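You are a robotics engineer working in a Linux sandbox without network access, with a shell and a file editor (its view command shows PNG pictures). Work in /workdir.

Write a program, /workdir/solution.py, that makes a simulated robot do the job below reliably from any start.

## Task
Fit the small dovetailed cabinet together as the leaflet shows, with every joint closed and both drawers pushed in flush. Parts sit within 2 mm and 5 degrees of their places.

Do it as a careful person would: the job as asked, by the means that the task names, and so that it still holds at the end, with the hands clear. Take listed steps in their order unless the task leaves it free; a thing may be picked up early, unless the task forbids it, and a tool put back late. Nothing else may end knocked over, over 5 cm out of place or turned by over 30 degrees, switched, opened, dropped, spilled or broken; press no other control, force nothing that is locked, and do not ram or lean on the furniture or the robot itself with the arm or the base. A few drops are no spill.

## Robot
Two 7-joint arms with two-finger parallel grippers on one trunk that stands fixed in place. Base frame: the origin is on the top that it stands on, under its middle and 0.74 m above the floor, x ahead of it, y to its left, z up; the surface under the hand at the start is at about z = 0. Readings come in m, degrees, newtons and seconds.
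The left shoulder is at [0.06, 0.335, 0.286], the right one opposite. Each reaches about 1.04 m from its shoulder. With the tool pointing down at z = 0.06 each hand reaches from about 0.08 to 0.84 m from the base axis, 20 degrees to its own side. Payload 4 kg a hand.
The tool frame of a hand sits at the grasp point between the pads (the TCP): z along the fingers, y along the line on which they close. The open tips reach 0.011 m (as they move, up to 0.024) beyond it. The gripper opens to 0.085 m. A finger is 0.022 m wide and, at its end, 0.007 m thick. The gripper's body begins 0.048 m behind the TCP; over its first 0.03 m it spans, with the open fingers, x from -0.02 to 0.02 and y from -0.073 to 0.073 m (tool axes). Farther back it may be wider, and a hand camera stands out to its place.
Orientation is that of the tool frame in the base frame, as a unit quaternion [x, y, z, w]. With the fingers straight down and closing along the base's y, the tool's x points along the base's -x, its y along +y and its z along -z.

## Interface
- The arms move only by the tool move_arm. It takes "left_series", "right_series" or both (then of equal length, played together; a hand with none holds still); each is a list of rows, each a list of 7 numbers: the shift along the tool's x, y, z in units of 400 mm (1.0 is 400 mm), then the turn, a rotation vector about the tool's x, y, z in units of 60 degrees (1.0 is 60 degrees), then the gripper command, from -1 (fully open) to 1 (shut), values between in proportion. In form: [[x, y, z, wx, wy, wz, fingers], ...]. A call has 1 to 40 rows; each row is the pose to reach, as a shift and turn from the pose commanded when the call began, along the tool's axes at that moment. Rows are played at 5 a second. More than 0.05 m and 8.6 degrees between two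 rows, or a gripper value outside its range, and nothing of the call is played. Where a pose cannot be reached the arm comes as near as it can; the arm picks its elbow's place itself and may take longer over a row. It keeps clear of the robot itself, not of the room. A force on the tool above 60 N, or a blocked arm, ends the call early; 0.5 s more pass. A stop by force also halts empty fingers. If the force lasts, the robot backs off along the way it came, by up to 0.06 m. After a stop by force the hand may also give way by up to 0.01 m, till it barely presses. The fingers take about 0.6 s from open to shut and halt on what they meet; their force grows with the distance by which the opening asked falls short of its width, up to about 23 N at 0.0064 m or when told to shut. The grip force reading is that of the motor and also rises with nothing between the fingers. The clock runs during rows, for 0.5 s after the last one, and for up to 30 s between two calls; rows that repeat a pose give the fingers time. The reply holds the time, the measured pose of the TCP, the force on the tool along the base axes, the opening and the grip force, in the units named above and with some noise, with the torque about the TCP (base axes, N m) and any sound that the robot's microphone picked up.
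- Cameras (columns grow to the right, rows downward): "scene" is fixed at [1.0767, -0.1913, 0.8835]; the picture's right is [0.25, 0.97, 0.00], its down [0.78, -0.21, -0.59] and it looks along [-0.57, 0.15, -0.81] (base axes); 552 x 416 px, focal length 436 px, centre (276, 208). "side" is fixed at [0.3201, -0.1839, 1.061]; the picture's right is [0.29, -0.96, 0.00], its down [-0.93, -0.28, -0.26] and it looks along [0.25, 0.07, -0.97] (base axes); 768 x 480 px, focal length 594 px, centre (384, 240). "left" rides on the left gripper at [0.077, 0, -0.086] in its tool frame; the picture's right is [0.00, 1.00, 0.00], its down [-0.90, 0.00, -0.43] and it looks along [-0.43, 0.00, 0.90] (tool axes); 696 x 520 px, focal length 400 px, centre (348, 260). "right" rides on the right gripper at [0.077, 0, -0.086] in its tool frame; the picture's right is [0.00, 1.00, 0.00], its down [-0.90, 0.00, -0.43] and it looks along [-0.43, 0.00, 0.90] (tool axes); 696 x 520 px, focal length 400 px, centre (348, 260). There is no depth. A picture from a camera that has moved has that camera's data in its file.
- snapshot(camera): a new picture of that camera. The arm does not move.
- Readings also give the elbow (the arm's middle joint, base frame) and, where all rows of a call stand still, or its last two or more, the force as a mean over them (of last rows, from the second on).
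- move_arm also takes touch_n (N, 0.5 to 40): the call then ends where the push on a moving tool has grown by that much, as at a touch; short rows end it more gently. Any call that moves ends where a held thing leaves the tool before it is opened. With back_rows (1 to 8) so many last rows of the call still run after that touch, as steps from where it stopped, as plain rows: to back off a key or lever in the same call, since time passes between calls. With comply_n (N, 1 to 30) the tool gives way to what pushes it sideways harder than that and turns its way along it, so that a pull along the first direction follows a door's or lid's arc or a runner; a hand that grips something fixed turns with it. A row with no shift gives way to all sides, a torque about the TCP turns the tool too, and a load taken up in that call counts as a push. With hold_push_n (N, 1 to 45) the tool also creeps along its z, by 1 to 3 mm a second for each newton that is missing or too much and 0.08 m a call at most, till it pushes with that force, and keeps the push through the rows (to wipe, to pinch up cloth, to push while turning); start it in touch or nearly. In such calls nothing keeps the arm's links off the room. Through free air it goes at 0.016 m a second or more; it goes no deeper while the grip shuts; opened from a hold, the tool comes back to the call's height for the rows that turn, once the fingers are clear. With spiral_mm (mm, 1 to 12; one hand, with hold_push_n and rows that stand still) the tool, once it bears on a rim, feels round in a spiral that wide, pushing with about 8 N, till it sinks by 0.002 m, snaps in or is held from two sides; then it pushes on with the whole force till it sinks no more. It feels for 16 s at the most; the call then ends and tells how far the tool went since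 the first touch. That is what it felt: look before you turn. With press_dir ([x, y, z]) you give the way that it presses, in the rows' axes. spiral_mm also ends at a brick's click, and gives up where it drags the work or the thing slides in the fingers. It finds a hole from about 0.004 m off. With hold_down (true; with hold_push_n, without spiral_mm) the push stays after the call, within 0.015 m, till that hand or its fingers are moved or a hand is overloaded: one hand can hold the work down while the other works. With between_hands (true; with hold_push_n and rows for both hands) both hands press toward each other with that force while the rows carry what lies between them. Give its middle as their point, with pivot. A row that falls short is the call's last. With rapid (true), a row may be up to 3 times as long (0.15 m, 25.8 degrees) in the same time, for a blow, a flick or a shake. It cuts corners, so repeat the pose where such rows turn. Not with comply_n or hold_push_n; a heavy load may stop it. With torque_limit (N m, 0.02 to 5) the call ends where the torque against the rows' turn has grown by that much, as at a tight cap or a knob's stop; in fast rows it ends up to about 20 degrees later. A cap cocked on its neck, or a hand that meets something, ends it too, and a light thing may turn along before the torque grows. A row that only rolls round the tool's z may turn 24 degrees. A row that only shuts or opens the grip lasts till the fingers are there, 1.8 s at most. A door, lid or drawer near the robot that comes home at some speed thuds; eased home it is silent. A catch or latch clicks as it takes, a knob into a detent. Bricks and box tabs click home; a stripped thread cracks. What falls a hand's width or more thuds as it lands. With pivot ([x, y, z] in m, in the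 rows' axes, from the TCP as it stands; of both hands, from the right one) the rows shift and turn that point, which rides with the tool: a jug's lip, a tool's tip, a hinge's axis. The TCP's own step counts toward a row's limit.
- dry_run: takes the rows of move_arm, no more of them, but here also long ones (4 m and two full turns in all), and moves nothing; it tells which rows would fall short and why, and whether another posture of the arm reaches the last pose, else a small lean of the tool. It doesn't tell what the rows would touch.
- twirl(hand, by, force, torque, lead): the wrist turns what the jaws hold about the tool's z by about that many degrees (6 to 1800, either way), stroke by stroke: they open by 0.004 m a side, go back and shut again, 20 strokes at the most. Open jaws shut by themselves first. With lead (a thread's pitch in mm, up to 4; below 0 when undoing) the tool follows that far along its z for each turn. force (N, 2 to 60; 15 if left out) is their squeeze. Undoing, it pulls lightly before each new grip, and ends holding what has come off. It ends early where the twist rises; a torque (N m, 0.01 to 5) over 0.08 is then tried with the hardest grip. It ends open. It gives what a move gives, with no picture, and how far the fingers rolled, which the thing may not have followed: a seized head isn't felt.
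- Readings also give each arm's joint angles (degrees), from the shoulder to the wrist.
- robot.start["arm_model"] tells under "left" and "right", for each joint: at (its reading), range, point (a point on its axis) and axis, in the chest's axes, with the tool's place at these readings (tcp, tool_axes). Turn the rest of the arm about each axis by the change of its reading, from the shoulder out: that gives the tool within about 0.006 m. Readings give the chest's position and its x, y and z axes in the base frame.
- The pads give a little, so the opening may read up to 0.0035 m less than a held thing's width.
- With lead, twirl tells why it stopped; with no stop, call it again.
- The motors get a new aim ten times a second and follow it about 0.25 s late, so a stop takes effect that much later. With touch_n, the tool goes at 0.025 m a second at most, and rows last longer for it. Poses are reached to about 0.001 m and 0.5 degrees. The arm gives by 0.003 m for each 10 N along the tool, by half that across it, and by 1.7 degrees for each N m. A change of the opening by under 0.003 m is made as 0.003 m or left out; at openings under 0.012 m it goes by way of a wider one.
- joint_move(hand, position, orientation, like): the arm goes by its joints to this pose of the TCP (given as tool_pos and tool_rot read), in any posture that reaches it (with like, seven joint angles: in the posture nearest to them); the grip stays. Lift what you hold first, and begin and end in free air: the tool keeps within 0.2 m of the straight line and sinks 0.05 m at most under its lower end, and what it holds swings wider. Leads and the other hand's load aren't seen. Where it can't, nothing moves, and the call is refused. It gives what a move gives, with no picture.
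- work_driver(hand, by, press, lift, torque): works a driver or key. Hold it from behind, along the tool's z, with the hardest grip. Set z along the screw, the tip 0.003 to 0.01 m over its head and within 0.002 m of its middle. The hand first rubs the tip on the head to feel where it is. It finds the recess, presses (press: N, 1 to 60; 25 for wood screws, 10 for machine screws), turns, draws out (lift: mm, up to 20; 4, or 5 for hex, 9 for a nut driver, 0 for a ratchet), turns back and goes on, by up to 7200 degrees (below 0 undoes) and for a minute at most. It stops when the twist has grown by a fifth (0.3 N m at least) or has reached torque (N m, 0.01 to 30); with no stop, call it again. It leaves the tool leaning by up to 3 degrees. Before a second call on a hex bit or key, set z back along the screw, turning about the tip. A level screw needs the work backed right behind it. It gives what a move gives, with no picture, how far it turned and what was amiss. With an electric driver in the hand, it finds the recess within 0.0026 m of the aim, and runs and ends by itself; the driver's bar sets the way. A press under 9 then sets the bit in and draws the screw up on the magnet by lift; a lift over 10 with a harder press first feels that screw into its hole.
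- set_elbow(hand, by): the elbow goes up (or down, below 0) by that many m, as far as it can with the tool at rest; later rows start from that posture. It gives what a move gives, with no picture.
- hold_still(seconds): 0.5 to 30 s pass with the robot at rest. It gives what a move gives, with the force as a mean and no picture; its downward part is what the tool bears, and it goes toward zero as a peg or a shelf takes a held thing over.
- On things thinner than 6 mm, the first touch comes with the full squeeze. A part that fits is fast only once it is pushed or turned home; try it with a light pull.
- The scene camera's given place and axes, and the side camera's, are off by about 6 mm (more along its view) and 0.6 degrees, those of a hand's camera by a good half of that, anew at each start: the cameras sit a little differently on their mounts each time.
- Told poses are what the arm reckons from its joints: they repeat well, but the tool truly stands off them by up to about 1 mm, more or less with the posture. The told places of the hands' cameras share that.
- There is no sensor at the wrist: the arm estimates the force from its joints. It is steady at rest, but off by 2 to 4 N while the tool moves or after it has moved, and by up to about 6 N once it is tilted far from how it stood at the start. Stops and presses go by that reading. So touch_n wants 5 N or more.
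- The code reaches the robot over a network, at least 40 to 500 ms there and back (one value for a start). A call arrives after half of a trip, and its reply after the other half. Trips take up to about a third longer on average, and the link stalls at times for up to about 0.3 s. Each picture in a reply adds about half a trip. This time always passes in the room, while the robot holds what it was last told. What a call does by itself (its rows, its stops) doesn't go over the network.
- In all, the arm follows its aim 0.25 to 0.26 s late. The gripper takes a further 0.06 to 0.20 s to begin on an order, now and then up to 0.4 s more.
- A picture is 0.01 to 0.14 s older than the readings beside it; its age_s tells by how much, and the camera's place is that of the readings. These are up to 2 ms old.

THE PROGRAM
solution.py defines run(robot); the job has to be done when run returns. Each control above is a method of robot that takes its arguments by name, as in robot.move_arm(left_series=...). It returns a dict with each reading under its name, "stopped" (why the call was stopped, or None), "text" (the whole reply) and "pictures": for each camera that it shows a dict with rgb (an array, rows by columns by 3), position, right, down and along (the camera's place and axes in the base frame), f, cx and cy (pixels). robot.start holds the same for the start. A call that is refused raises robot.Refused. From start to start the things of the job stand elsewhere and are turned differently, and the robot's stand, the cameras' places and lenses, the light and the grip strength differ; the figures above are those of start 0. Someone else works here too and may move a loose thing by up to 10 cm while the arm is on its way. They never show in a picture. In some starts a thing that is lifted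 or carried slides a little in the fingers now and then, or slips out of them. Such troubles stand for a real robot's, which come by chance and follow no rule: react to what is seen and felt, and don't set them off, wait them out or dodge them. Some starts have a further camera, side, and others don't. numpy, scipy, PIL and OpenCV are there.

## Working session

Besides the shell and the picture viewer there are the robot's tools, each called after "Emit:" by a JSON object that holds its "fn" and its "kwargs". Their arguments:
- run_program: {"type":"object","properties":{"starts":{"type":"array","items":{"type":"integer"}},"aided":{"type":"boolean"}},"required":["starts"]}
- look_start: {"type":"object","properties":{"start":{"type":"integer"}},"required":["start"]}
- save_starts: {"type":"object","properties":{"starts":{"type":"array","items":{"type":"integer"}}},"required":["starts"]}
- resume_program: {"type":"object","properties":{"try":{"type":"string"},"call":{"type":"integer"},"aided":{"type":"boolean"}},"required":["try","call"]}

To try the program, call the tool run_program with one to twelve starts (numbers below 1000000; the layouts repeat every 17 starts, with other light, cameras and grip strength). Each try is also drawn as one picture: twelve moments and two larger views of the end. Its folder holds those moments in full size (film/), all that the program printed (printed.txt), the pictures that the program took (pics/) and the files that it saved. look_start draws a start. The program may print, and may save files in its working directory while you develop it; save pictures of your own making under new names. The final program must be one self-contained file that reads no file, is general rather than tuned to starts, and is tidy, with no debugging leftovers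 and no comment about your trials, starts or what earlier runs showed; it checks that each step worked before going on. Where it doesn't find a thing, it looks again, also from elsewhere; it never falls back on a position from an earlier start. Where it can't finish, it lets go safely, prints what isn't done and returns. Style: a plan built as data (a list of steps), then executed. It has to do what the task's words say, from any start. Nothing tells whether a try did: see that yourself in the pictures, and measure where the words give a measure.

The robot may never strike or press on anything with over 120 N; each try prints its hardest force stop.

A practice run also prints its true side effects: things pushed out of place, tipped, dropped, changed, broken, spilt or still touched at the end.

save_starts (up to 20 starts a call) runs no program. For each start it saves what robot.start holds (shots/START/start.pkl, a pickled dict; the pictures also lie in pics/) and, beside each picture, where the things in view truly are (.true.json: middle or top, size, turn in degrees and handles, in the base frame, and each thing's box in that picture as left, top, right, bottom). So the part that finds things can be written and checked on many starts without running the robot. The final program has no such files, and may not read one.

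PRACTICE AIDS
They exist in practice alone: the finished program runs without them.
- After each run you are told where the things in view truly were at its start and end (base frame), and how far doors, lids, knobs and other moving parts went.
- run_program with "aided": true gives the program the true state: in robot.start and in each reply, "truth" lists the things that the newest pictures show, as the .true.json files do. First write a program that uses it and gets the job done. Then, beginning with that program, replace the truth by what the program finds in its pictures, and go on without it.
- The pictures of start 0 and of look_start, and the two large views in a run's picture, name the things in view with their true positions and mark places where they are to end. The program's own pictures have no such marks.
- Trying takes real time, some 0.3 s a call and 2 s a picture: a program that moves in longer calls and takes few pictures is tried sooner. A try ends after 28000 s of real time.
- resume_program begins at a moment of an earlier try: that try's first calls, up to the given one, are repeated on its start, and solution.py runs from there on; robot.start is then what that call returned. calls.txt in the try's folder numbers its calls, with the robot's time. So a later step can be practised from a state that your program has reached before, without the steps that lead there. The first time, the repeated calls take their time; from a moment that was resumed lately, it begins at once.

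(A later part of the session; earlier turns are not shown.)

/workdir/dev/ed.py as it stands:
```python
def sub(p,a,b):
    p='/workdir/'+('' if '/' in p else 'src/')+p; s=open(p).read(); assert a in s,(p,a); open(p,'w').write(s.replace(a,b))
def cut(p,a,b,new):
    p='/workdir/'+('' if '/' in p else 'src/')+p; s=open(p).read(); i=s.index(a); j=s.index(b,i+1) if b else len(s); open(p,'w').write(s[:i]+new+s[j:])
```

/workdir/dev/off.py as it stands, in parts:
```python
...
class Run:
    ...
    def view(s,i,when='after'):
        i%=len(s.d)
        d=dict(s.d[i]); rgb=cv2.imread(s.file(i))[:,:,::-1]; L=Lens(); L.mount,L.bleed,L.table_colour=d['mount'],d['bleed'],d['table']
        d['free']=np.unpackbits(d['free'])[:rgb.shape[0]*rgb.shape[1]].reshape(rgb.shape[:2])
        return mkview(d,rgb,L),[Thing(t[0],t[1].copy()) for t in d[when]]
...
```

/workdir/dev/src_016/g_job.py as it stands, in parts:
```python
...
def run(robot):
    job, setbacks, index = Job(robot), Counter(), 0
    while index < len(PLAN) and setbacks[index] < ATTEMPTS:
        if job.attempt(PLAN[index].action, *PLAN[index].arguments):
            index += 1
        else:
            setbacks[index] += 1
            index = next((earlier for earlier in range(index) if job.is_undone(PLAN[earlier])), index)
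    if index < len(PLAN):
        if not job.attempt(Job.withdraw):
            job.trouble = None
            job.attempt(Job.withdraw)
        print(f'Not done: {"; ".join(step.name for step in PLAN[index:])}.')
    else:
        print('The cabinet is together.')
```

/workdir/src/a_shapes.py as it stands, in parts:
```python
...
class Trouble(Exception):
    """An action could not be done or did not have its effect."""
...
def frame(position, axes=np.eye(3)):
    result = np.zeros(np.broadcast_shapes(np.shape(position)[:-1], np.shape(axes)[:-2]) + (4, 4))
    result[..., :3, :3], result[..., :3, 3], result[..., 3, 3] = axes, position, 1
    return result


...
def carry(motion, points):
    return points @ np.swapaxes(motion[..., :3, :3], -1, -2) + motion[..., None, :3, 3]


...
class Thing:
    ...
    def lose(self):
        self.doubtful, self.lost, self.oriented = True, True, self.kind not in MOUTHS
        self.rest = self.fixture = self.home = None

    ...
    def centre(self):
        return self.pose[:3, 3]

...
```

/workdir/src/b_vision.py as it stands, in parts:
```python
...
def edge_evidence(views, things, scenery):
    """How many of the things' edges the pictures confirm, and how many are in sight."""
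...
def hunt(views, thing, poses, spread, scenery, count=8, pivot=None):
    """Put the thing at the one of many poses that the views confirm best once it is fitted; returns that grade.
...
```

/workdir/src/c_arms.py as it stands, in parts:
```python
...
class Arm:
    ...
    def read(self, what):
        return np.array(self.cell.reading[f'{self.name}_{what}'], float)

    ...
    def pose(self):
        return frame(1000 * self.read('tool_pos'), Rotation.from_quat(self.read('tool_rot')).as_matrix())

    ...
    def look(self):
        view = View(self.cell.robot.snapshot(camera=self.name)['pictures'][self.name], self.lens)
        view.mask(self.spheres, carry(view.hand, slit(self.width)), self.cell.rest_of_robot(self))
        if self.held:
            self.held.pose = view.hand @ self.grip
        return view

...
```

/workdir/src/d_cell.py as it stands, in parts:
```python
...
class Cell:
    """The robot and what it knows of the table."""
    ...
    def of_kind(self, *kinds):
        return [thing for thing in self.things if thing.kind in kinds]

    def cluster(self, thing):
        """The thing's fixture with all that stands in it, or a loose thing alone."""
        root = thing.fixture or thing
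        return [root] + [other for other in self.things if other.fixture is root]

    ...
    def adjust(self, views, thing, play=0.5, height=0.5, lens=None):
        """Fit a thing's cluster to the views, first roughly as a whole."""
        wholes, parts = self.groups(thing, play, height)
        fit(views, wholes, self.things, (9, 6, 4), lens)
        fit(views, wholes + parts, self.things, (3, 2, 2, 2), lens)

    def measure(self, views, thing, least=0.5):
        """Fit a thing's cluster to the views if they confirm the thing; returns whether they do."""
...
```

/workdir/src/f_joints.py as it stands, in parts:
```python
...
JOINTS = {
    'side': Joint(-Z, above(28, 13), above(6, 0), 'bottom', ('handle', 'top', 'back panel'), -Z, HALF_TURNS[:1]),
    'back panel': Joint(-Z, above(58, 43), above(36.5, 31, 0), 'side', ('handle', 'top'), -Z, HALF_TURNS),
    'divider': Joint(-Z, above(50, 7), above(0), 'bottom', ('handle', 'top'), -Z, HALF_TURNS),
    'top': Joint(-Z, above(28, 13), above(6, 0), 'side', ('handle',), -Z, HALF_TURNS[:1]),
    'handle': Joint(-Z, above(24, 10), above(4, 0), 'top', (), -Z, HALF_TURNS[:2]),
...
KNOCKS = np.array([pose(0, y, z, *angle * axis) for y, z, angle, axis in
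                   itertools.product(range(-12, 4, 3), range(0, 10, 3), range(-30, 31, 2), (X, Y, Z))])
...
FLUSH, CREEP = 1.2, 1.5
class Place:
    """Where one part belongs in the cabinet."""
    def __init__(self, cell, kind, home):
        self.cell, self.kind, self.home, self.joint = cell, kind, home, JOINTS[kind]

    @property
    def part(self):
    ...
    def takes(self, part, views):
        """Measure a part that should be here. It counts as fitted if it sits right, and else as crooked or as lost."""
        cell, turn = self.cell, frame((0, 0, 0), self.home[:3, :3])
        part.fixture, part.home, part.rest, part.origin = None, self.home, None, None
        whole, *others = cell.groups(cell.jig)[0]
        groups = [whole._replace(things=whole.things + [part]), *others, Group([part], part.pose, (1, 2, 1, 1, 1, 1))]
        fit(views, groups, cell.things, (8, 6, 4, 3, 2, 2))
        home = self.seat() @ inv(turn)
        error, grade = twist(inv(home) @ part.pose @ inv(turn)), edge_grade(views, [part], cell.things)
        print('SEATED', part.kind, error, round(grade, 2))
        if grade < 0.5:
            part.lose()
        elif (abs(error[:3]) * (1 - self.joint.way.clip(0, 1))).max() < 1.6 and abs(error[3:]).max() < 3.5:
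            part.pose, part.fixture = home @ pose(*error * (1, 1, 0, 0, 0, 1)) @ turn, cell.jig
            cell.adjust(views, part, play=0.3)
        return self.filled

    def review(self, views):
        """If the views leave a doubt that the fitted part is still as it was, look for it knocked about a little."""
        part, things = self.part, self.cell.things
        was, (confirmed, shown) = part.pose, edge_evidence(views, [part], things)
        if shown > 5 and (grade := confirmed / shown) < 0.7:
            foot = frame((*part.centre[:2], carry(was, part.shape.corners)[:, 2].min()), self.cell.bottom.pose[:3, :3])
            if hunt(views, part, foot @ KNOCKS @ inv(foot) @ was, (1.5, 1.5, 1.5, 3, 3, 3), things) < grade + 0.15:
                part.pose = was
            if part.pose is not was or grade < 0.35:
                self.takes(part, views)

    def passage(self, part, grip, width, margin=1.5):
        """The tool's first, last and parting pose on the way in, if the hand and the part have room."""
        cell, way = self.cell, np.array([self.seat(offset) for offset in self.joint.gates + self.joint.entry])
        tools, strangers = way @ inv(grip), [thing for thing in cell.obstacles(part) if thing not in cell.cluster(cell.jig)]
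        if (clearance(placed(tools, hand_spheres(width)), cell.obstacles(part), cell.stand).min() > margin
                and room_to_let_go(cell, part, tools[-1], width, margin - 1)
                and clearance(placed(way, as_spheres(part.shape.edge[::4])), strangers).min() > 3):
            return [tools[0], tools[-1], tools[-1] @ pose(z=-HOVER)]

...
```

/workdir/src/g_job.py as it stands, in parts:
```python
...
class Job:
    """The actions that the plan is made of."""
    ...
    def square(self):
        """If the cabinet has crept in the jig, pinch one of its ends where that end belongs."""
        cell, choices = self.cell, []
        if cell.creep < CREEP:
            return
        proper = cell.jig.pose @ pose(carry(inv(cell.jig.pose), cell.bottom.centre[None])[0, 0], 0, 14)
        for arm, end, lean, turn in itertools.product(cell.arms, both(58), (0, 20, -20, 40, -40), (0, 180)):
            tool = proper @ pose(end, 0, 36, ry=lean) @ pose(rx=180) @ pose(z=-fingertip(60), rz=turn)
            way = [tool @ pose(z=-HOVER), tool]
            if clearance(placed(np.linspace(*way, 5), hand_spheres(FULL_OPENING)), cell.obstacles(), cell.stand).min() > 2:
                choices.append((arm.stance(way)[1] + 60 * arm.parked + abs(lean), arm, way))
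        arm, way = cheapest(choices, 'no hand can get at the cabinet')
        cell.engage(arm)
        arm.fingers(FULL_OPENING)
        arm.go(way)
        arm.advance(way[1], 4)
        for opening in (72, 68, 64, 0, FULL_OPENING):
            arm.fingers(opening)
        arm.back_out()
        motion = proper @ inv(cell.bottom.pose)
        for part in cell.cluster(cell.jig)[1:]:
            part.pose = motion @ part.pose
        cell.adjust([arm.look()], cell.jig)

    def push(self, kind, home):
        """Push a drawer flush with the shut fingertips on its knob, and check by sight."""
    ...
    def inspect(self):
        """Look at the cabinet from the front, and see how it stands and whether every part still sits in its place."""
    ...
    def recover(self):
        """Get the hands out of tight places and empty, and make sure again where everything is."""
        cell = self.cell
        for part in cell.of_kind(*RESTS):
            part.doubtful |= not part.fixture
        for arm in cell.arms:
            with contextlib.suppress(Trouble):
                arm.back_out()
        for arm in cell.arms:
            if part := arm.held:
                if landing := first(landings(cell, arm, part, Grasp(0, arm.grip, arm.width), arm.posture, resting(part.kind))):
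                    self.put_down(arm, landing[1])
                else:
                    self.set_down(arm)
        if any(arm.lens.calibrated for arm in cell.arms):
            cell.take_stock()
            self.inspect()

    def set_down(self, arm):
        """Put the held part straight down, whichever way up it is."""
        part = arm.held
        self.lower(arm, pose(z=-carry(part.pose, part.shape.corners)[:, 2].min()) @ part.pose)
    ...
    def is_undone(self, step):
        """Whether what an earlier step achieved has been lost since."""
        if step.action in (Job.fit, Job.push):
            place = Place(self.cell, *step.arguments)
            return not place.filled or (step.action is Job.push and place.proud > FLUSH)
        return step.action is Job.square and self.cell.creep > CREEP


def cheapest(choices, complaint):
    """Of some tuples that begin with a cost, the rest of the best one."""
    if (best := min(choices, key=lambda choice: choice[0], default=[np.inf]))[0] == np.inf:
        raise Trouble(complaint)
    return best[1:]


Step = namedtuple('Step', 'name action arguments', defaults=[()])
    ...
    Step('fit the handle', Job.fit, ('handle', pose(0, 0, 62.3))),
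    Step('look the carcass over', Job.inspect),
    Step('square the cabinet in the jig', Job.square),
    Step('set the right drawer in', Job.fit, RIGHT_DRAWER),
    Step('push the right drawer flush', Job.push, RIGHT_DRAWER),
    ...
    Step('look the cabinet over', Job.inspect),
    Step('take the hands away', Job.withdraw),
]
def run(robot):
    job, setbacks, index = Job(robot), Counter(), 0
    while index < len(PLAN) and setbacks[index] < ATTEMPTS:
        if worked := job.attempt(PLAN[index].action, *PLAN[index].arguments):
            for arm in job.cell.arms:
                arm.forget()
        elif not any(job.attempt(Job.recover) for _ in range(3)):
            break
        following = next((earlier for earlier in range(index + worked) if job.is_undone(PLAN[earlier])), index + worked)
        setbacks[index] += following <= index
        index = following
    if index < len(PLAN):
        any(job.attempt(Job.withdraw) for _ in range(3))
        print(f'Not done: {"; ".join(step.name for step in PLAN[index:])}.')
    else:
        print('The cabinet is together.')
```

View /workdir/pics/v.png

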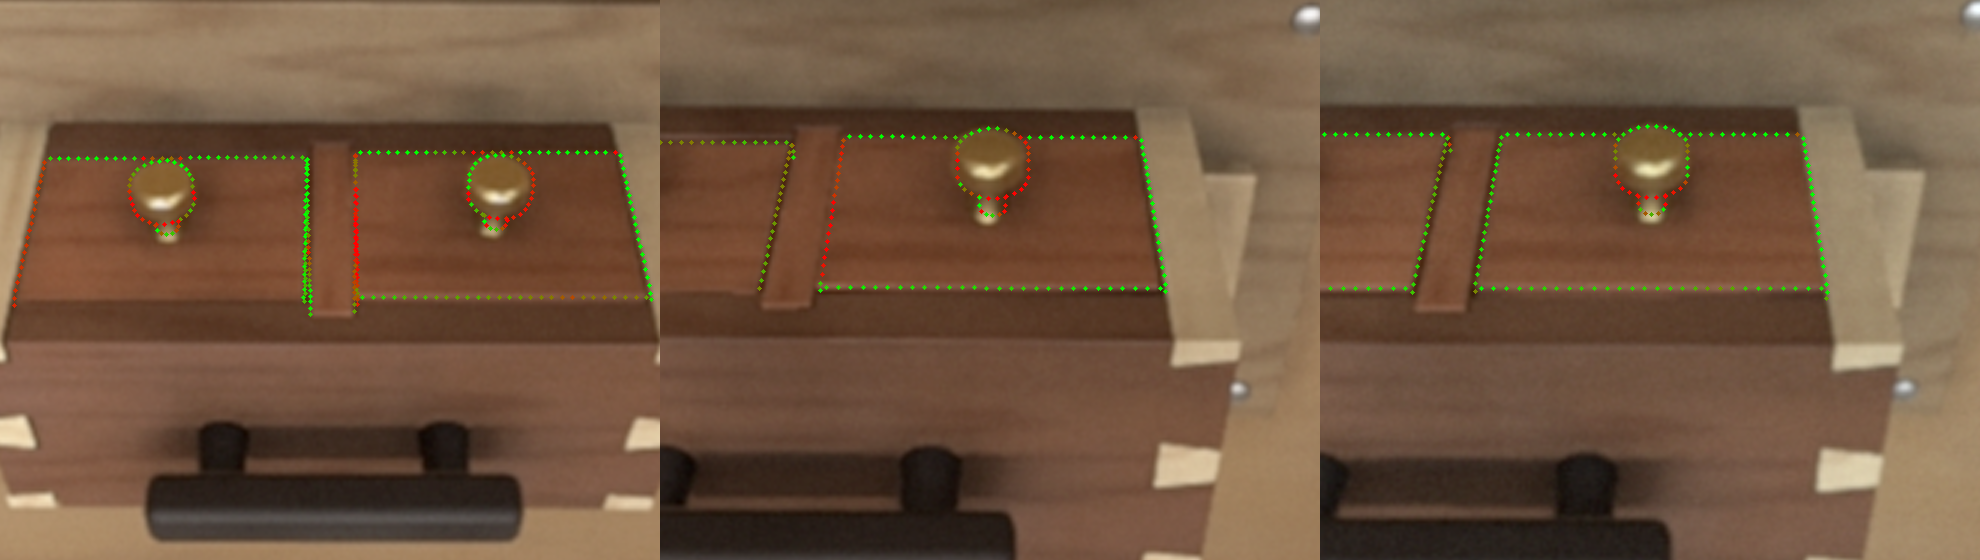

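```bash
cd /workdir; python3 - <<'E'
exec(open('dev/ed.py').read())
f='f_joints.py'
sub(f,"self.cell, self.kind, self.home, self.joint = cell, kind, home, JOINTS[kind]\n","""self.cell, self.kind, self.home, self.joint = cell, kind, home, JOINTS[kind]
        self.usual_grade = 0.6 if kind == 'drawer' else 0.85
""")
sub(f,"        if grade < 0.5:\n            part.lose()","        if grade < 0.6 * self.usual_grade:\n            part.lose()")
cut(f,"    def review(","    def passage",'''    def review(self, views):
        """Measure the fitted part again if it shows well enough, and if need be look for it knocked about a little."""
        part, things = self.part, self.cell.things
        was, (confirmed, shown) = part.pose, edge_evidence(views, [part], things)
        if shown > 3.5:
            foot = frame((*part.centre[:2], carry(was, part.shape.corners)[:, 2].min()), self.cell.bottom.pose[:3, :3])
            if ((grade := confirmed / shown) < 0.8 * self.usual_grade
                    and hunt(views, part, foot @ KNOCKS @ inv(foot) @ was, (1.5, 1.5, 1.5, 3, 3, 3), things) < grade + 0.2):
                part.pose = was
            self.takes(part, views)

''')
f='g_job.py'
sub(f,"""    Step('look the carcass over', Job.inspect),
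    Step('square the cabinet in the jig', Job.square),
""","")
sub(f,"""    Step('take the hands away'""","""    Step('square the cabinet in the jig', Job.square),
    Step('take the hands away'""")
sub(f,"""        cell.adjust([arm.look()], cell.jig)

""","""        self.inspect()
        if cell.creep > CREEP:
            raise Trouble('the cabinet is not square in the jig')

""")
cut(f,"        if step.action in (Job.fit, Job.push):","def cheapest",'''        place = Place(self.cell, *step.arguments) if step.arguments else None
        return place and (not place.filled or (step.action is Job.push and place.proud > FLUSH))


''')
sub(f,"for earlier in range(index + worked) if","for earlier in range(index) if")
E
cat > dev/i1.py <<'E'
exec(open('/workdir/dev/off.py').read())
def cell_at(R,i):
    v,th=R.view(i); c=Cell.__new__(Cell); c.things=th; c.walls=[]
    for t,a in zip(th,R.d[i]['after']): t.home=a[2]
    c.jig=c.of_kind('jig')[0]; c.bottom=c.of_kind('bottom')[0]
    for t in th:
        if t.home is not None: t.fixture=c.jig
    return v,c
if __name__=='__main__':
  for a in sys.argv[1:]:
    r,_,i=a.partition(':'); R=Run(r); v,c=cell_at(R,int(i or -1)); log=[]; P=print
    print=lambda *a: log.append(a) if a[0]=='SEATED' else None
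    c.measure([v],c.jig)
    for part in c.cluster(c.jig)[2:]:
        n=len(log); Place(c,part.kind,part.home).review([v])
        if len(log)>n: log[-1]=(part.kind[:4]+('' if part.fixture else ' CROOKED' if part.home is not None else ' LOST'),log[-1][2].round(1).tolist(),float(log[-1][3]))
    print=P; print(a,'creep %.1f'%c.creep,*log,flush=True)
E
export OMP_NUM_THREADS=1; python3 dev/i1.py 016_start43 016_start45 016_start46 016_start47 016_start49 016_start51 016_start59 016_start67 | tr -d "',"
```

```text
016_start43 creep 0.9 (side [-0.1 -0.5 0.3 0.0 -0.1 -0.1] 0.84) (side [-0.6 0.3 -0.0 0.1 0.1 -0.3] 0.89) (divi [-0.6 -0.5 0.2 0.1 -0.1 0.0] 0.68) (top [-0.6 -0.6 0.1 -0.1 -0.1 -0.0] 0.86) (draw [0.5 0.8 0.5 0.1 0.1 0.6] 0.6) (draw [-1.0 -0.9 0.4 -0.0 -0.0 0.4] 0.46) (hand [-0.1 -0.2 0.2 0.2 -0.0 0.4] 0.86)
016_start45 creep 2.0 (side [0.5 0.2 0.1 0.1 -0.1 0.3] 0.9) (side [0.6 -0.3 0.3 0.1 0.1 0.0] 0.85) (divi [0.6 -1.2 0.6 -0.0 -0.1 0.2] 0.74) (top [-0.1 -0.3 0.2 0.0 -0.1 -0.3] 0.77) (draw [1.0 -0.9 0.4 -0.0 -0.0 0.2] 0.65) (draw [-0.0 -1.0 0.2 -0.1 0.1 -0.1] 0.7) (hand [-0.1 -0.2 0.3 0.3 -0.0 0.2] 0.82)
016_start46 creep 0.7 (side [0.3 -0.1 0.0 0.3 -0.1 -0.0] 0.88) (side [0.4 -0.5 0.2 0.2 0.1 0.0] 0.93) (divi [0.4 -0.5 -0.0 0.1 -0.1 0.3] 0.73) (top [-0.2 -0.1 0.1 0.1 -0.1 -0.1] 0.82) (draw [-0.4 -0.4 0.1 0.1 -0.1 0.8] 0.66) (draw [1.1 -0.2 -0.3 -0.0 0.2 -0.0] 0.7) (hand [-0.1 -0.1 0.1 0.3 -0.0 -0.0] 0.86)
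016_start47 creep 1.4 (side [-0.4 -0.1 -0.1 0.3 -0.1 -0.3] 0.94) (side [-0.3 0.9 -0.3 0.3 0.1 -0.4] 0.93) (divi [-0.3 0.0 -0.1 0.1 0.0 -0.2] 0.77) (top [-0.0 -0.3 -0.0 0.0 0.1 -0.1] 0.8) (draw [0.0 0.4 -0.1 0.5 -0.1 -0.2] 0.69) (draw [-0.7 -0.5 -0.0 0.2 -0.0 0.3] 0.65) (hand [-0.1 0.3 -0.1 0.3 0.1 0.3] 0.86)
016_start49 creep 0.9 (side [0.1 0.1 -0.2 0.2 0.1 0.3] 0.92) (side [-0.1 -0.7 0.3 0.1 0.1 -0.3] 0.89) (divi [-0.2 -0.1 -0.1 0.1 0.1 -0.0] 0.86) (draw [0.4 -0.2 -0.2 -0.1 -0.0 0.0] 0.67) (draw [-0.9 -0.6 -0.2 0.0 -0.0 -0.3] 0.77) (hand [-0.0 -0.2 0.1 0.3 0.1 0.3] 0.87) (top [0.0 -0.3 0.1 -0.0 0.2 0.3] 0.79)
016_start51 creep 1.4 (side CROOKED [8.4 -0.2 0.4 -0.1 17.2 -0.3] 0.91) (side [-0.2 0.2 0.1 0.2 0.0 -0.5] 0.89) (divi [0.3 0.2 -0.1 0.1 0.0 0.1] 0.82) (draw [0.7 1.3 -0.4 0.2 0.1 -0.1] 0.7) (top [1.1 0.2 -0.0 0.1 0.2 0.5] 0.87) (hand [0.1 0.2 0.0 0.3 0.2 -0.1] 0.86) (draw [-0.6 -0.1 -0.0 0.1 0.2 0.5] 0.66)
016_start59 creep 1.0 (side [-0.5 -0.5 0.5 0.3 -0.3 -0.4] 0.89) (side [-0.8 -0.0 0.1 -0.0 -0.1 -0.4] 0.88) (divi [-0.5 -0.3 0.2 -0.1 -0.2 -0.4] 0.82) (draw [-1.4 -0.8 0.3 -0.1 -0.1 -0.3] 0.69) (draw [-0.1 -0.8 0.3 -0.1 -0.1 -0.3] 0.78) (top [0.0 -0.2 0.1 0.0 -0.1 -0.2] 0.8) (hand [-0.2 -0.3 0.2 0.3 -0.0 -0.2] 0.86)
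016_start67 creep 4.9 (top [-0.2 -0.2 0.1 0.1 -0.0 -0.1] 0.8) (draw [-0.9 -0.2 0.1 -0.1 -0.1 -0.6] 0.62) (draw [1.1 -0.6 0.2 -0.1 0.1 -0.6] 0.69) (hand [-0.1 -0.7 0.4 0.3 -0.0 0.2] 0.87) (side [0.2 0.1 -0.1 0.1 -0.1 0.5] 0.91) (side [-0.2 0.6 -0.0 0.1 0.1 -0.8] 0.91) (divi [-0.9 -0.5 0.2 0.1 0.0 1.4] 0.89)
```

```bash
cd /workdir && ls && ls dev src && wc -l src/* && cat build.sh && cat dev/hook.py
```

```text
__pycache__
build.sh
dev
mont.py
pics
runs
shots
solution.py
src
start0
tab.py
dev:
base.py
c1.py
c2.py
d1.py
dims.py
e1.py
e_job_old.txt
ed.py
f1.py
f2.py
f3.py
fake.py
g1.py
g2.py
geo0.py
h1.py
h2.py
h3.py
hook.py
i1.py
kin0.py
off.py
r1.py
r2.py
r3.py
r4.py
r5.py
r6.py
r7.py
r8.py
src_016
t1.py
v1.py
v2.py
v3.py
v4.py
x1.py
x2.py

src:
a_shapes.py
b_vision.py
c_arms.py
d_cell.py
e_grasps.py
f_joints.py
g_job.py
   339 src/a_shapes.py
   428 src/b_vision.py
   395 src/c_arms.py
   281 src/d_cell.py
   161 src/e_grasps.py
   186 src/f_joints.py
   384 src/g_job.py
  2174 total
#!/bin/bash
cd /workdir
if [ "$1" = final ]; then cat src/[a-z]_*.py > solution.py; else cat src/[a-z]_*.py dev/hook.py > solution.py; fi
python3 -m py_compile solution.py


# ======================= development hooks (not part of the final program)
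import os, time, pickle, sys, traceback, builtins
np.set_printoptions(suppress=True, precision=2, linewidth=250)
DEV = dict(n=0, cell=None, views=[], log=open('log.txt', 'w'), said=[], truth=None, cpu=time.process_time())
def print(*a):
    builtins.print(*a, file=DEV['log'], flush=True)
    if a and isinstance(a[0], str) and a[0][:1].isalpha() and not a[0][:3].isupper():
        DEV['said'].append(' '.join(map(str, a))[:110])
        if sys.exc_info()[0] and not isinstance(sys.exc_info()[1], Trouble): builtins.print(traceback.format_exc(), file=DEV['log'], flush=True)
def _wrap(owner, name, after=None, before=None):
    f = getattr(owner, name)
    def g(*a, **k):
        if before: before(*a, **k)
        r = f(*a, **k)
        if after: after(r, *a, **k)
        return r
    g.__name__ = name
    setattr(owner, name, g)
    for i, step in enumerate(PLAN):
        if step.action is f: PLAN[i] = step._replace(action=g)
def _cpu():
    d = time.process_time() - DEV['cpu']; DEV['cpu'] += d
    return 'CPU %.0f' % d if d > 4 else ''
_armcall = Arm.call
def _call(s, control, **a):
    _flush(s.cell); cpu = _cpu(); rd0 = s.cell.reading
    try: return _armcall(s, control, **a)
    finally:
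        rd = s.cell.reading; r = rd['stopped'] if rd is not rd0 else 'REFUSED'; DEV['n'] += rd is not rd0
        opts = {k: v for k, v in a.items() if k not in ('left_series', 'right_series', 'hand', 'position', 'orientation', 'like')}
        extra = [l for l in rd['text'].split('\n') if not l.startswith(('left', 'right', 'chest', 'clock', 'stopped', 'truth'))]
        print('  #%d' % DEV['n'], s.name[0], control[:5], opts or '', s.pose[:3, 3].round(1), ('q %s dq %.0f' % (s.posture.round(), abs(s.posture - a['like']).max())) if 'like' in a else 'F %s' % s.read('force'), 'w %.1f' % s.width, 't %.0f' % rd['clock'], ('STOP ' + r[:110]) if r else '', ('EXTRA ' + str(extra)[:200]) if extra and rd is not rd0 else '', cpu)
Arm.call = _call
def _look(v, s):
    DEV['n'] += 1; DEV['cell'] = s.cell; v.n = DEV['n']; DEV['last'] = v; v.arm = s.name
    v.before = [(t.kind, t.pose.copy(), t is s.held) for t in s.cell.things]
    print('  #%d' % DEV['n'], s.name[0], 'look', len(DEV['views']), _cpu())
def _flush(cell):
    if (v := DEV.get('last')) is not None:
        DEV['last'] = None
        DEV['views'].append(dict(n=v.n, arm=v.arm, told=v.told, focal=v.focal, middle=v.middle, free=np.packbits(v.free), range=__import__('zlib').compress((v.range / 4).clip(0, 255).astype(np.uint8).tobytes(), 1), mount=v.lens.mount, bleed=v.lens.bleed, table=v.lens.table_colour, before=v.before, after=[(t.kind, t.pose.copy(), t.home) for t in cell.things], truth=DEV['truth']))
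        if len(DEV['views']) % 10 == 0: pickle.dump(DEV['views'], open('views.pkl', 'wb'))
_wrap(Arm, 'look', _look, lambda s: _flush(s.cell))
_wrap(Cell, 'calibrate', lambda r, c, arm: print('LENS', arm.name, twist(arm.lens.mount), round(arm.lens.bleed, 2), 'jig', twist(c.jig.pose), 'bottom', twist(inv(c.jig.pose) @ c.cluster(c.jig)[1].pose)))
_wrap(Cell, 'find_parts', lambda r, c: print('FOUND', [(t.kind, t.centre.round().tolist(), round(twist(t.pose)[5])) for t in c.things if not t.fixture]))
def _pk(j, p, *a):
    T = p.part.pose @ inv(p.grasp.grip)
    print('PICK', p.part.kind, p.arm.name, 'cost %.0f w %.0f open %.0f lean %.0f' % (p.cost, p.grasp.width, p.opening, np.degrees(np.arccos(min(1, -T[2, 2])))), 'grip', p.grasp.grip[:3, 3].round(), 'at', p.part.centre.round(), '' if a else 'DETOUR')
_wrap(Job, 'pick', None, _pk)
_wrap(Job, 'hand_over', None, lambda *a: print('HANDOVER'))
_wrap(Job, 'draw', None, lambda j, s: print('RAKE', s.arm.name, s.way[1][:3, 3], s.way[-1][:3, 3]))
_wrap(Job, 'put_down', None, lambda j, a, s: print('PUTDOWN', a.name, twist(s)))
_wrap(Job, 'attempt', None, lambda j, a, *g: print('=====', a.__name__, g[:1] if g and isinstance(g[0], str) else ''))
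_wrap(Place, 'lag', lambda r, *a: print('     lag %.1f' % r))
_hunt = hunt
def hunt(views, thing, *a, **k):
    was = thing.pose; g = _hunt(views, thing, *a, **k); h = views[0].hand
    if k.get('count') != 2: print('     hunt %.2f' % g, twist(inv(h) @ thing.pose @ inv(was) @ h)[[0, 2, 4]])
    return g
def _obs(v, j, arm):
    b = j.cell.of_kind('bottom')[0].pose; p = arm.held; v = DEV['last']
    rel = inv(b) @ p.pose
    if rel[2, 2] < 0: rel = rel @ pose(ry=180)
    print('     observe rel', twist(rel), 'grip', twist(arm.grip)[:3], 'jig', twist(j.cell.jig.pose), 'grade %.2f %.2f' % (edge_grade([v], [p], j.cell.things), edge_grade([v], j.cell.cluster(j.cell.jig), j.cell.things)))
_wrap(Job, 'observe', _obs)
_run = run
def run(robot):
    t0 = time.time(); snap = robot.snapshot; print('CWD', os.getcwd())
    def snapshot(**k):
        r = snap(**k); DEV['truth'] = r.get('truth')
        return r
    try: robot.snapshot = snapshot
    except Exception: pass
    try: _run(robot)
    except Exception: print(traceback.format_exc()); DEV['said'][-1] = 'CRASH ' + traceback.format_exc()[-200:]
    _flush(DEV['cell'])
    pickle.dump(DEV['views'], open('views.pkl', 'wb'))
    builtins.print('real %.0f cpu %.0f' % (time.time() - t0, time.process_time()), DEV['said'][-6:])
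```

```bash
cd /workdir && cat src/g_job.py
```

```text
# -------------------------------------------------------------------------------- the job

class Job:
    """The actions that the plan is made of."""

    def __init__(self, robot):
        self.cell = Cell(robot)

    def find_jig(self):
        self.cell.find_jig()

    def find_leaflet(self):
        self.cell.find_leaflet()

    def find_parts(self):
        self.cell.find_parts()

    def fit(self, kind, home):
        place = Place(self.cell, kind, home)
        if not place.filled:
            self.cell.take_stock(kind)
            if place.part:
                arm = self.straighten(place)
            else:
                self.uncover(place)
                self.insert(arm := self.fetch(place), place)
            self.release(arm, place)

    def straighten(self, place):
        """Take hold of a part that has been knocked crooked, and set it right where it stands; returns that arm."""
        part, part.home = place.part, None
        if not (transfer := place.transfer(part, [hold for hold in place.holds(part) if hold[1] is HALF_TURNS[0]])):
            raise Trouble(f'no hand can set the {part.kind} straight')
        arm, last = transfer[0].arm, place.joint.entry[-1]
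        self.cell.engage(arm)
        self.seize(*transfer)
        arm.trail = [pose(z=HOVER) @ arm.aim]
        arm.line(place.seat(pose(z=0.5) @ last) @ inv(arm.grip), 1.2, touch_n=9)
        self.press(arm, place, last)
        return arm

    def uncover(self, place):
        """Take the parts off again that are in the way of one that has come out, and lay them on the table."""
        cell = self.cell
        for part in [part for kind in place.joint.covers for part in cell.of_kind(kind) if part.home is not None]:
            for pickup in distinct(pickup for grasp in grasps(part) for pickup in pickups(cell, part, grasp)):
                if landing := first(landings(cell, pickup.arm, part, pickup.grasp, pickup.posture, resting(part.kind))):
                    self.pick(pickup)
                    self.put_down(pickup.arm, landing[1])
                    break

    def fetch(self, place):
        """Get a part for this place into a hand, held so that it can go in; returns that arm."""
        for _ in range(5):
            self.cell.take_stock(place.kind)
            ready = [part for part in place.spares if part.oriented]
            if transfers := [transfer for part in ready if (transfer := place.transfer(part, place.holds(part)))]:
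                pickup, twin = min(transfers, key=lambda transfer: transfer[0].cost)
                self.pick(pickup, twin)
                return pickup.arm
            if detour := first(map(place.detour, place.spares)):
                self.pick(detour[0])
                self.put_down(detour[0].arm, detour[1])
            elif pickup := first(map(place.relay, ready)):
                return self.hand_over(pickup, place)
            elif stroke := first(rake(self.cell, part) for part in place.spares):
                self.draw(stroke)
            else:
                break
        raise Trouble(f'no hand can take the {place.kind} to its place')

    def pick(self, pickup, twin=np.eye(4)):
        """Take a part from where it lies and lift it."""
        arm, part = pickup.arm, pickup.part
        self.cell.engage(arm)
        self.seize(pickup, twin)
        arm.trail = [pose(z=HOVER) @ arm.aim]
        arm.back_out()

    def hand_over(self, pickup, place):
        """Take a part with one hand and pass it to the other, held so that it can go in; returns that other arm."""
        giver, part = pickup.arm, pickup.part
        self.cell.engage(first(arm for arm in self.cell.arms if arm is not giver))
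        self.pick(pickup)
        giver.follow(giver.look())
        if not (takeover := first(place.takeovers(part, [(giver, pickup.grasp._replace(grip=giver.grip))]))):
            raise Trouble(f'the {part.kind} is not held so that it can be passed on')
        *_, at, onward, twin = takeover
        giver.go(ends_of_reach(at @ inv(giver.grip))[1::-1])
        giver.follow(giver.look())
        self.seize(onward, twin)
        giver.let_go()
        giver.park()
        onward.arm.trail.clear()
        return onward.arm

    def seize(self, pickup, twin):
        """Line the open hand up with a part by sight, and close on it."""
        cell, arm, part, grasp = self.cell, pickup.arm, pickup.part, pickup.grasp

        def sighted():
            if not cell.measure([arm.look()], part):
                raise Trouble(f'the {part.kind} is not where it was seen')
            if not opening_for(cell, part, grasp):
                raise Trouble(f'the fingers have no room at the {part.kind}')
            return part.pose @ inv(grasp.grip)

        arm.tried.append(grasp.grip)
        arm.fingers(pickup.opening)
        arm.go(ends_of_reach(part.pose @ inv(grasp.grip)))
        tool = sighted()
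        arm.advance(tool @ pose(z=-35), 10)
        arm.advance(tool, 4)
        tool = sighted()
        if gap(arm.pose, tool)[0] > 1.5:
            arm.advance(tool, 4)
        arm.fingers(0)
        if not grasp.width - 4 < arm.width < grasp.width + 2:
            arm.fingers(pickup.opening)
            raise Trouble(f'the fingers did not close on the {part.kind}')
        offset = twist(inv(arm.pose) @ part.pose @ inv(grasp.grip))
        part.origin = (part.pose, part.rest, part.fixture) if part.home is None else None
        arm.take(part, pose(*offset * (1, 0, 1, 0, 1, 0)) @ grasp.grip @ twin)

    def put_down(self, arm, spot):
        self.cell.engage(arm)
        arm.go(ends_of_reach(spot @ inv(arm.grip))[::-1])
        with contextlib.suppress(Trouble):
            arm.follow(arm.look())
        self.lower(arm, spot)

    @staticmethod
    def lower(arm, spot):
        """Lower the held part toward a pose on the table till it touches, and let go."""
        part = arm.held
        for height, step in ((12, 8), (-4, 1.5)):
            if arm.line(pose(z=height) @ spot @ inv(arm.grip), step, touch_n=6):
                break
        arm.line(frame(arm.pose[:3, 3], arm.aim[:3, :3]))
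        part.pose, part.rest, part.doubtful = spot, spot, True
        arm.let_go()

    def draw(self, stroke):
        """Draw a part over the table with the fingertips."""
        arm, part = stroke.arm, stroke.part
        self.cell.engage(arm)
        arm.fingers(RAKE_OPENING)
        arm.go(stroke.way)
        if not self.cell.measure([arm.look()], part):
            raise Trouble(f'the {part.kind} is not where it was seen')
        arm.advance(stroke.way[1], 4)
        arm.line(stroke.way[-1], 5, touch_n=12)
        part.pose = frame((arm.aim - stroke.way[1])[:3, 3]) @ part.pose
        part.doubtful = True
        arm.trail = [pose(z=HOVER) @ arm.aim]
        arm.back_out()

    def observe(self, arm):
        """Measure the held part and the cabinet in one picture."""
        arm.follow(view := arm.look())
        self.cell.adjust([view], self.cell.jig, play=0.2)

    def insert(self, arm, place):
        """Line the held part up by sight and feel it into its joint, a little aside each time that it catches."""
        part, joint = arm.held, place.joint

        def tool(offset):
            return place.seat(offset) @ inv(arm.grip)

        def way():
            if not (poses := place.passage(part, arm.grip, arm.width, margin=-0.5)):
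                raise Trouble(f'the {part.kind} is not held so that it can go in')
            return poses

        def goes_in(nudge):
            for offset in joint.entry:
                arm.trail.append(arm.aim)
                arm.line(tool(nudge @ offset), 1.2, touch_n=9)
                self.observe(arm)
                if place.lag(part, offset) > 1.8:
                    return False
            return True

        arm.go(way())
        self.observe(arm)
        for gate in joint.gates:
            way()
            arm.advance(tool(gate), 4)
        across = self.cell.bottom.pose[:3, :2].T @ arm.aim[:3, 1]
        for steps in NUDGES:
            nudge = pose(*steps @ (across[::-1] * (1, -1), across))
            self.observe(arm)
            way()
            arm.line(tool(nudge @ joint.gates[-1]), 4)
            if goes_in(nudge):
                return self.press(arm, place, nudge)
            arm.back_out(len(joint.gates))
        part.oriented = part.kind not in MOUTHS
        raise Trouble(f'the {part.kind} does not go in')

    @staticmethod
    def press(arm, place, offset):
        """Close a joint that goes downward by a firm push."""
        if place.joint.way[2]:
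            arm.line(place.seat(offset @ pose(z=-3)) @ inv(arm.grip), 1)
            arm.line(place.seat(offset) @ inv(arm.grip), 2)

    @staticmethod
    def release(arm, place):
        part = arm.held
        arm.let_go()
        if not place.takes(part, [arm.look()]):
            part.lose()
            raise Trouble(f'the {part.kind} does not sit right')

    def square(self):
        """If the cabinet has crept in the jig, pinch one of its ends where that end belongs."""
        cell, choices = self.cell, []
        if cell.creep < CREEP:
            return
        proper = cell.jig.pose @ pose(carry(inv(cell.jig.pose), cell.bottom.centre[None])[0, 0], 0, 14)
        for arm, end, lean, turn in itertools.product(cell.arms, both(58), (0, 20, -20, 40, -40), (0, 180)):
            tool = proper @ pose(end, 0, 36, ry=lean) @ pose(rx=180) @ pose(z=-fingertip(60), rz=turn)
            way = [tool @ pose(z=-HOVER), tool]
            if clearance(placed(np.linspace(*way, 5), hand_spheres(FULL_OPENING)), cell.obstacles(), cell.stand).min() > 2:
                choices.append((arm.stance(way)[1] + 60 * arm.parked + abs(lean), arm, way))
        arm, way = cheapest(choices, 'no hand can get at the cabinet')
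        cell.engage(arm)
        arm.fingers(FULL_OPENING)
        arm.go(way)
        arm.advance(way[1], 4)
        for opening in (72, 68, 64, 0, FULL_OPENING):
            arm.fingers(opening)
        arm.back_out()
        motion = proper @ inv(cell.bottom.pose)
        for part in cell.cluster(cell.jig)[1:]:
            part.pose = motion @ part.pose
        self.inspect()
        if cell.creep > CREEP:
            raise Trouble('the cabinet is not square in the jig')

    def push(self, kind, home):
        """Push a drawer flush with the shut fingertips on its knob, and check by sight."""
        cell, place = self.cell, Place(self.cell, kind, home)
        drawer, choices, slack = place.part, [], 0
        if place.proud < FLUSH:
            return

        def tool(finger, short):
            return place.seat(pose(y=-short)) @ finger

        for arm, lean, turn in itertools.product(cell.arms, (10, 25, 40), (0, 180)):
            finger = pose(*KNOB, rx=lean) @ pose(rx=180) @ pose(rz=90 + turn)
            finger = finger @ pose(x=-11 * np.sign(finger[1, 0]), z=-fingertip(0))
            way = [tool(finger, place.proud + 6) @ pose(z=-HOVER), tool(finger, place.proud + 6), tool(finger, 0)]
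            if (clearance(placed(np.array(way), hand_spheres(0)), cell.obstacles(drawer), cell.stand).min() > 3
                    and clearance(placed(way[0], hand_spheres(FULL_OPENING)), cell.obstacles(), cell.stand) > 3):
                choices.append((arm.stance(way)[1] + 60 * arm.parked + 0.5 * lean + 60 * (finger[1, 0] > 0), arm, way, finger))
        arm, way, finger = cheapest(choices, 'no hand can get at the knob')
        cell.engage(arm)
        arm.go(way)
        for _ in range(5):
            arm.fingers(0)
            arm.advance(tool(finger, place.proud + 6), 5)
            arm.trail.append(arm.aim)
            arm.line(tool(finger, (2.5 if place.proud > 6 else 0.1) - slack), 1.5, touch_n=9)
            reached = -(inv(place.seat()) @ arm.pose @ inv(finger))[1, 3]
            drawer.pose = drawer.pose @ pose(y=max(0, place.proud - reached - slack))
            arm.trail = [tool(finger, reached + 6) @ pose(z=-HOVER), tool(finger, reached + 6)]
            arm.back_out()
            arm.fingers(FULL_OPENING)
            if not place.takes(drawer, [arm.look()]):
                raise Trouble('the drawer does not sit right')
            print('PUSHED', reached, place.proud)
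            if place.proud < 0.6 * FLUSH:
                return
            slack = np.clip(place.proud - reached, -2, 2)
        raise Trouble('the drawer does not go flush')

    def inspect(self):
        """Look at the cabinet from the front, and see how it stands and whether every part still sits in its place."""
        cell, ahead = self.cell, heading_of(self.cell.jig.pose[:3, 1]) + np.array([0, 20, -20, 40, -40, 60, -60])
        if view := cell.glance((cell.jig.pose @ pose(0, -10, 40))[:3, 3], CLOSE, (45, 55, 35, 65), ahead):
            if not cell.measure([view], cell.jig):
                raise Trouble('the jig is not where it was seen')
            print('INSPECT', [(t.kind, np.round(edge_evidence([view], [t], cell.things), 1)) for t in cell.cluster(cell.jig)], cell.creep)
            for part in cell.cluster(cell.jig)[2:]:
                Place(cell, part.kind, part.home).review([view])

    def recover(self):
        """Get the hands out of tight places and empty, and make sure again where everything is."""
        cell = self.cell
        for part in cell.of_kind(*RESTS):
            part.doubtful |= not part.fixture
        for arm in cell.arms:
            with contextlib.suppress(Trouble):
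                arm.back_out()
        for arm in cell.arms:
            if part := arm.held:
                if landing := first(landings(cell, arm, part, Grasp(0, arm.grip, arm.width), arm.posture, resting(part.kind))):
                    self.put_down(arm, landing[1])
                else:
                    self.set_down(arm)
        if any(arm.lens.calibrated for arm in cell.arms):
            cell.take_stock()
            self.inspect()

    def set_down(self, arm):
        """Put the held part straight down, whichever way up it is."""
        part = arm.held
        self.lower(arm, pose(z=-carry(part.pose, part.shape.corners)[:, 2].min()) @ part.pose)
        part.lose()

    def withdraw(self):
        for arm in self.cell.arms:
            if arm.held:
                self.set_down(arm)
            arm.park()

    def attempt(self, action, *arguments):
        """Do an action; returns whether it worked."""
        try:
            action(self, *arguments)
        except (Trouble, ValueError, LookupError) as trouble:
            print(f'Trouble: {trouble}.')
            return False
        return True

    def is_undone(self, step):
        """Whether what an earlier step achieved has been lost since."""
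        place = Place(self.cell, *step.arguments) if step.arguments else None
        return place and (not place.filled or (step.action is Job.push and place.proud > FLUSH))


def cheapest(choices, complaint):
    """Of some tuples that begin with a cost, the rest of the best one."""
    if (best := min(choices, key=lambda choice: choice[0], default=[np.inf]))[0] == np.inf:
        raise Trouble(complaint)
    return best[1:]


Step = namedtuple('Step', 'name action arguments', defaults=[()])

ATTEMPTS = 8
RIGHT_DRAWER, LEFT_DRAWER = ('drawer', pose(32, -12, 24.5)), ('drawer', pose(-32, -12, 24.5))
PLAN = [
    Step('find the jig', Job.find_jig),
    Step('find the leaflet', Job.find_leaflet),
    Step('find the parts', Job.find_parts),
    Step('fit the right side', Job.fit, ('side', pose(65.2, 0, 24.9))),
    Step('fit the left side', Job.fit, ('side', pose(-65.2, 0, 24.9, ry=180))),
    Step('fit the back panel', Job.fit, ('back panel', pose(0, 21.8, 24.85))),
    Step('fit the divider', Job.fit, ('divider', pose(0, -5.7, 24.45))),
    Step('look the open carcass over', Job.inspect),
    Step('fit the top', Job.fit, ('top', pose(0, 0, 49.8))),
    Step('fit the handle', Job.fit, ('handle', pose(0, 0, 62.3))),
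    Step('set the right drawer in', Job.fit, RIGHT_DRAWER),
    Step('push the right drawer flush', Job.push, RIGHT_DRAWER),
    Step('set the left drawer in', Job.fit, LEFT_DRAWER),
    Step('push the left drawer flush', Job.push, LEFT_DRAWER),
    Step('look the cabinet over', Job.inspect),
    Step('square the cabinet in the jig', Job.square),
    Step('take the hands away', Job.withdraw),
]


def run(robot):
    job, setbacks, index = Job(robot), Counter(), 0
    while index < len(PLAN) and setbacks[index] < ATTEMPTS:
        if worked := job.attempt(PLAN[index].action, *PLAN[index].arguments):
            for arm in job.cell.arms:
                arm.forget()
        elif not any(job.attempt(Job.recover) for _ in range(3)):
            break
        following = next((earlier for earlier in range(index) if job.is_undone(PLAN[earlier])), index + worked)
        setbacks[index] += following <= index
        index = following
    if index < len(PLAN):
        any(job.attempt(Job.withdraw) for _ in range(3))
        print(f'Not done: {"; ".join(step.name for step in PLAN[index:])}.')
    else:
        print('The cabinet is together.')
```

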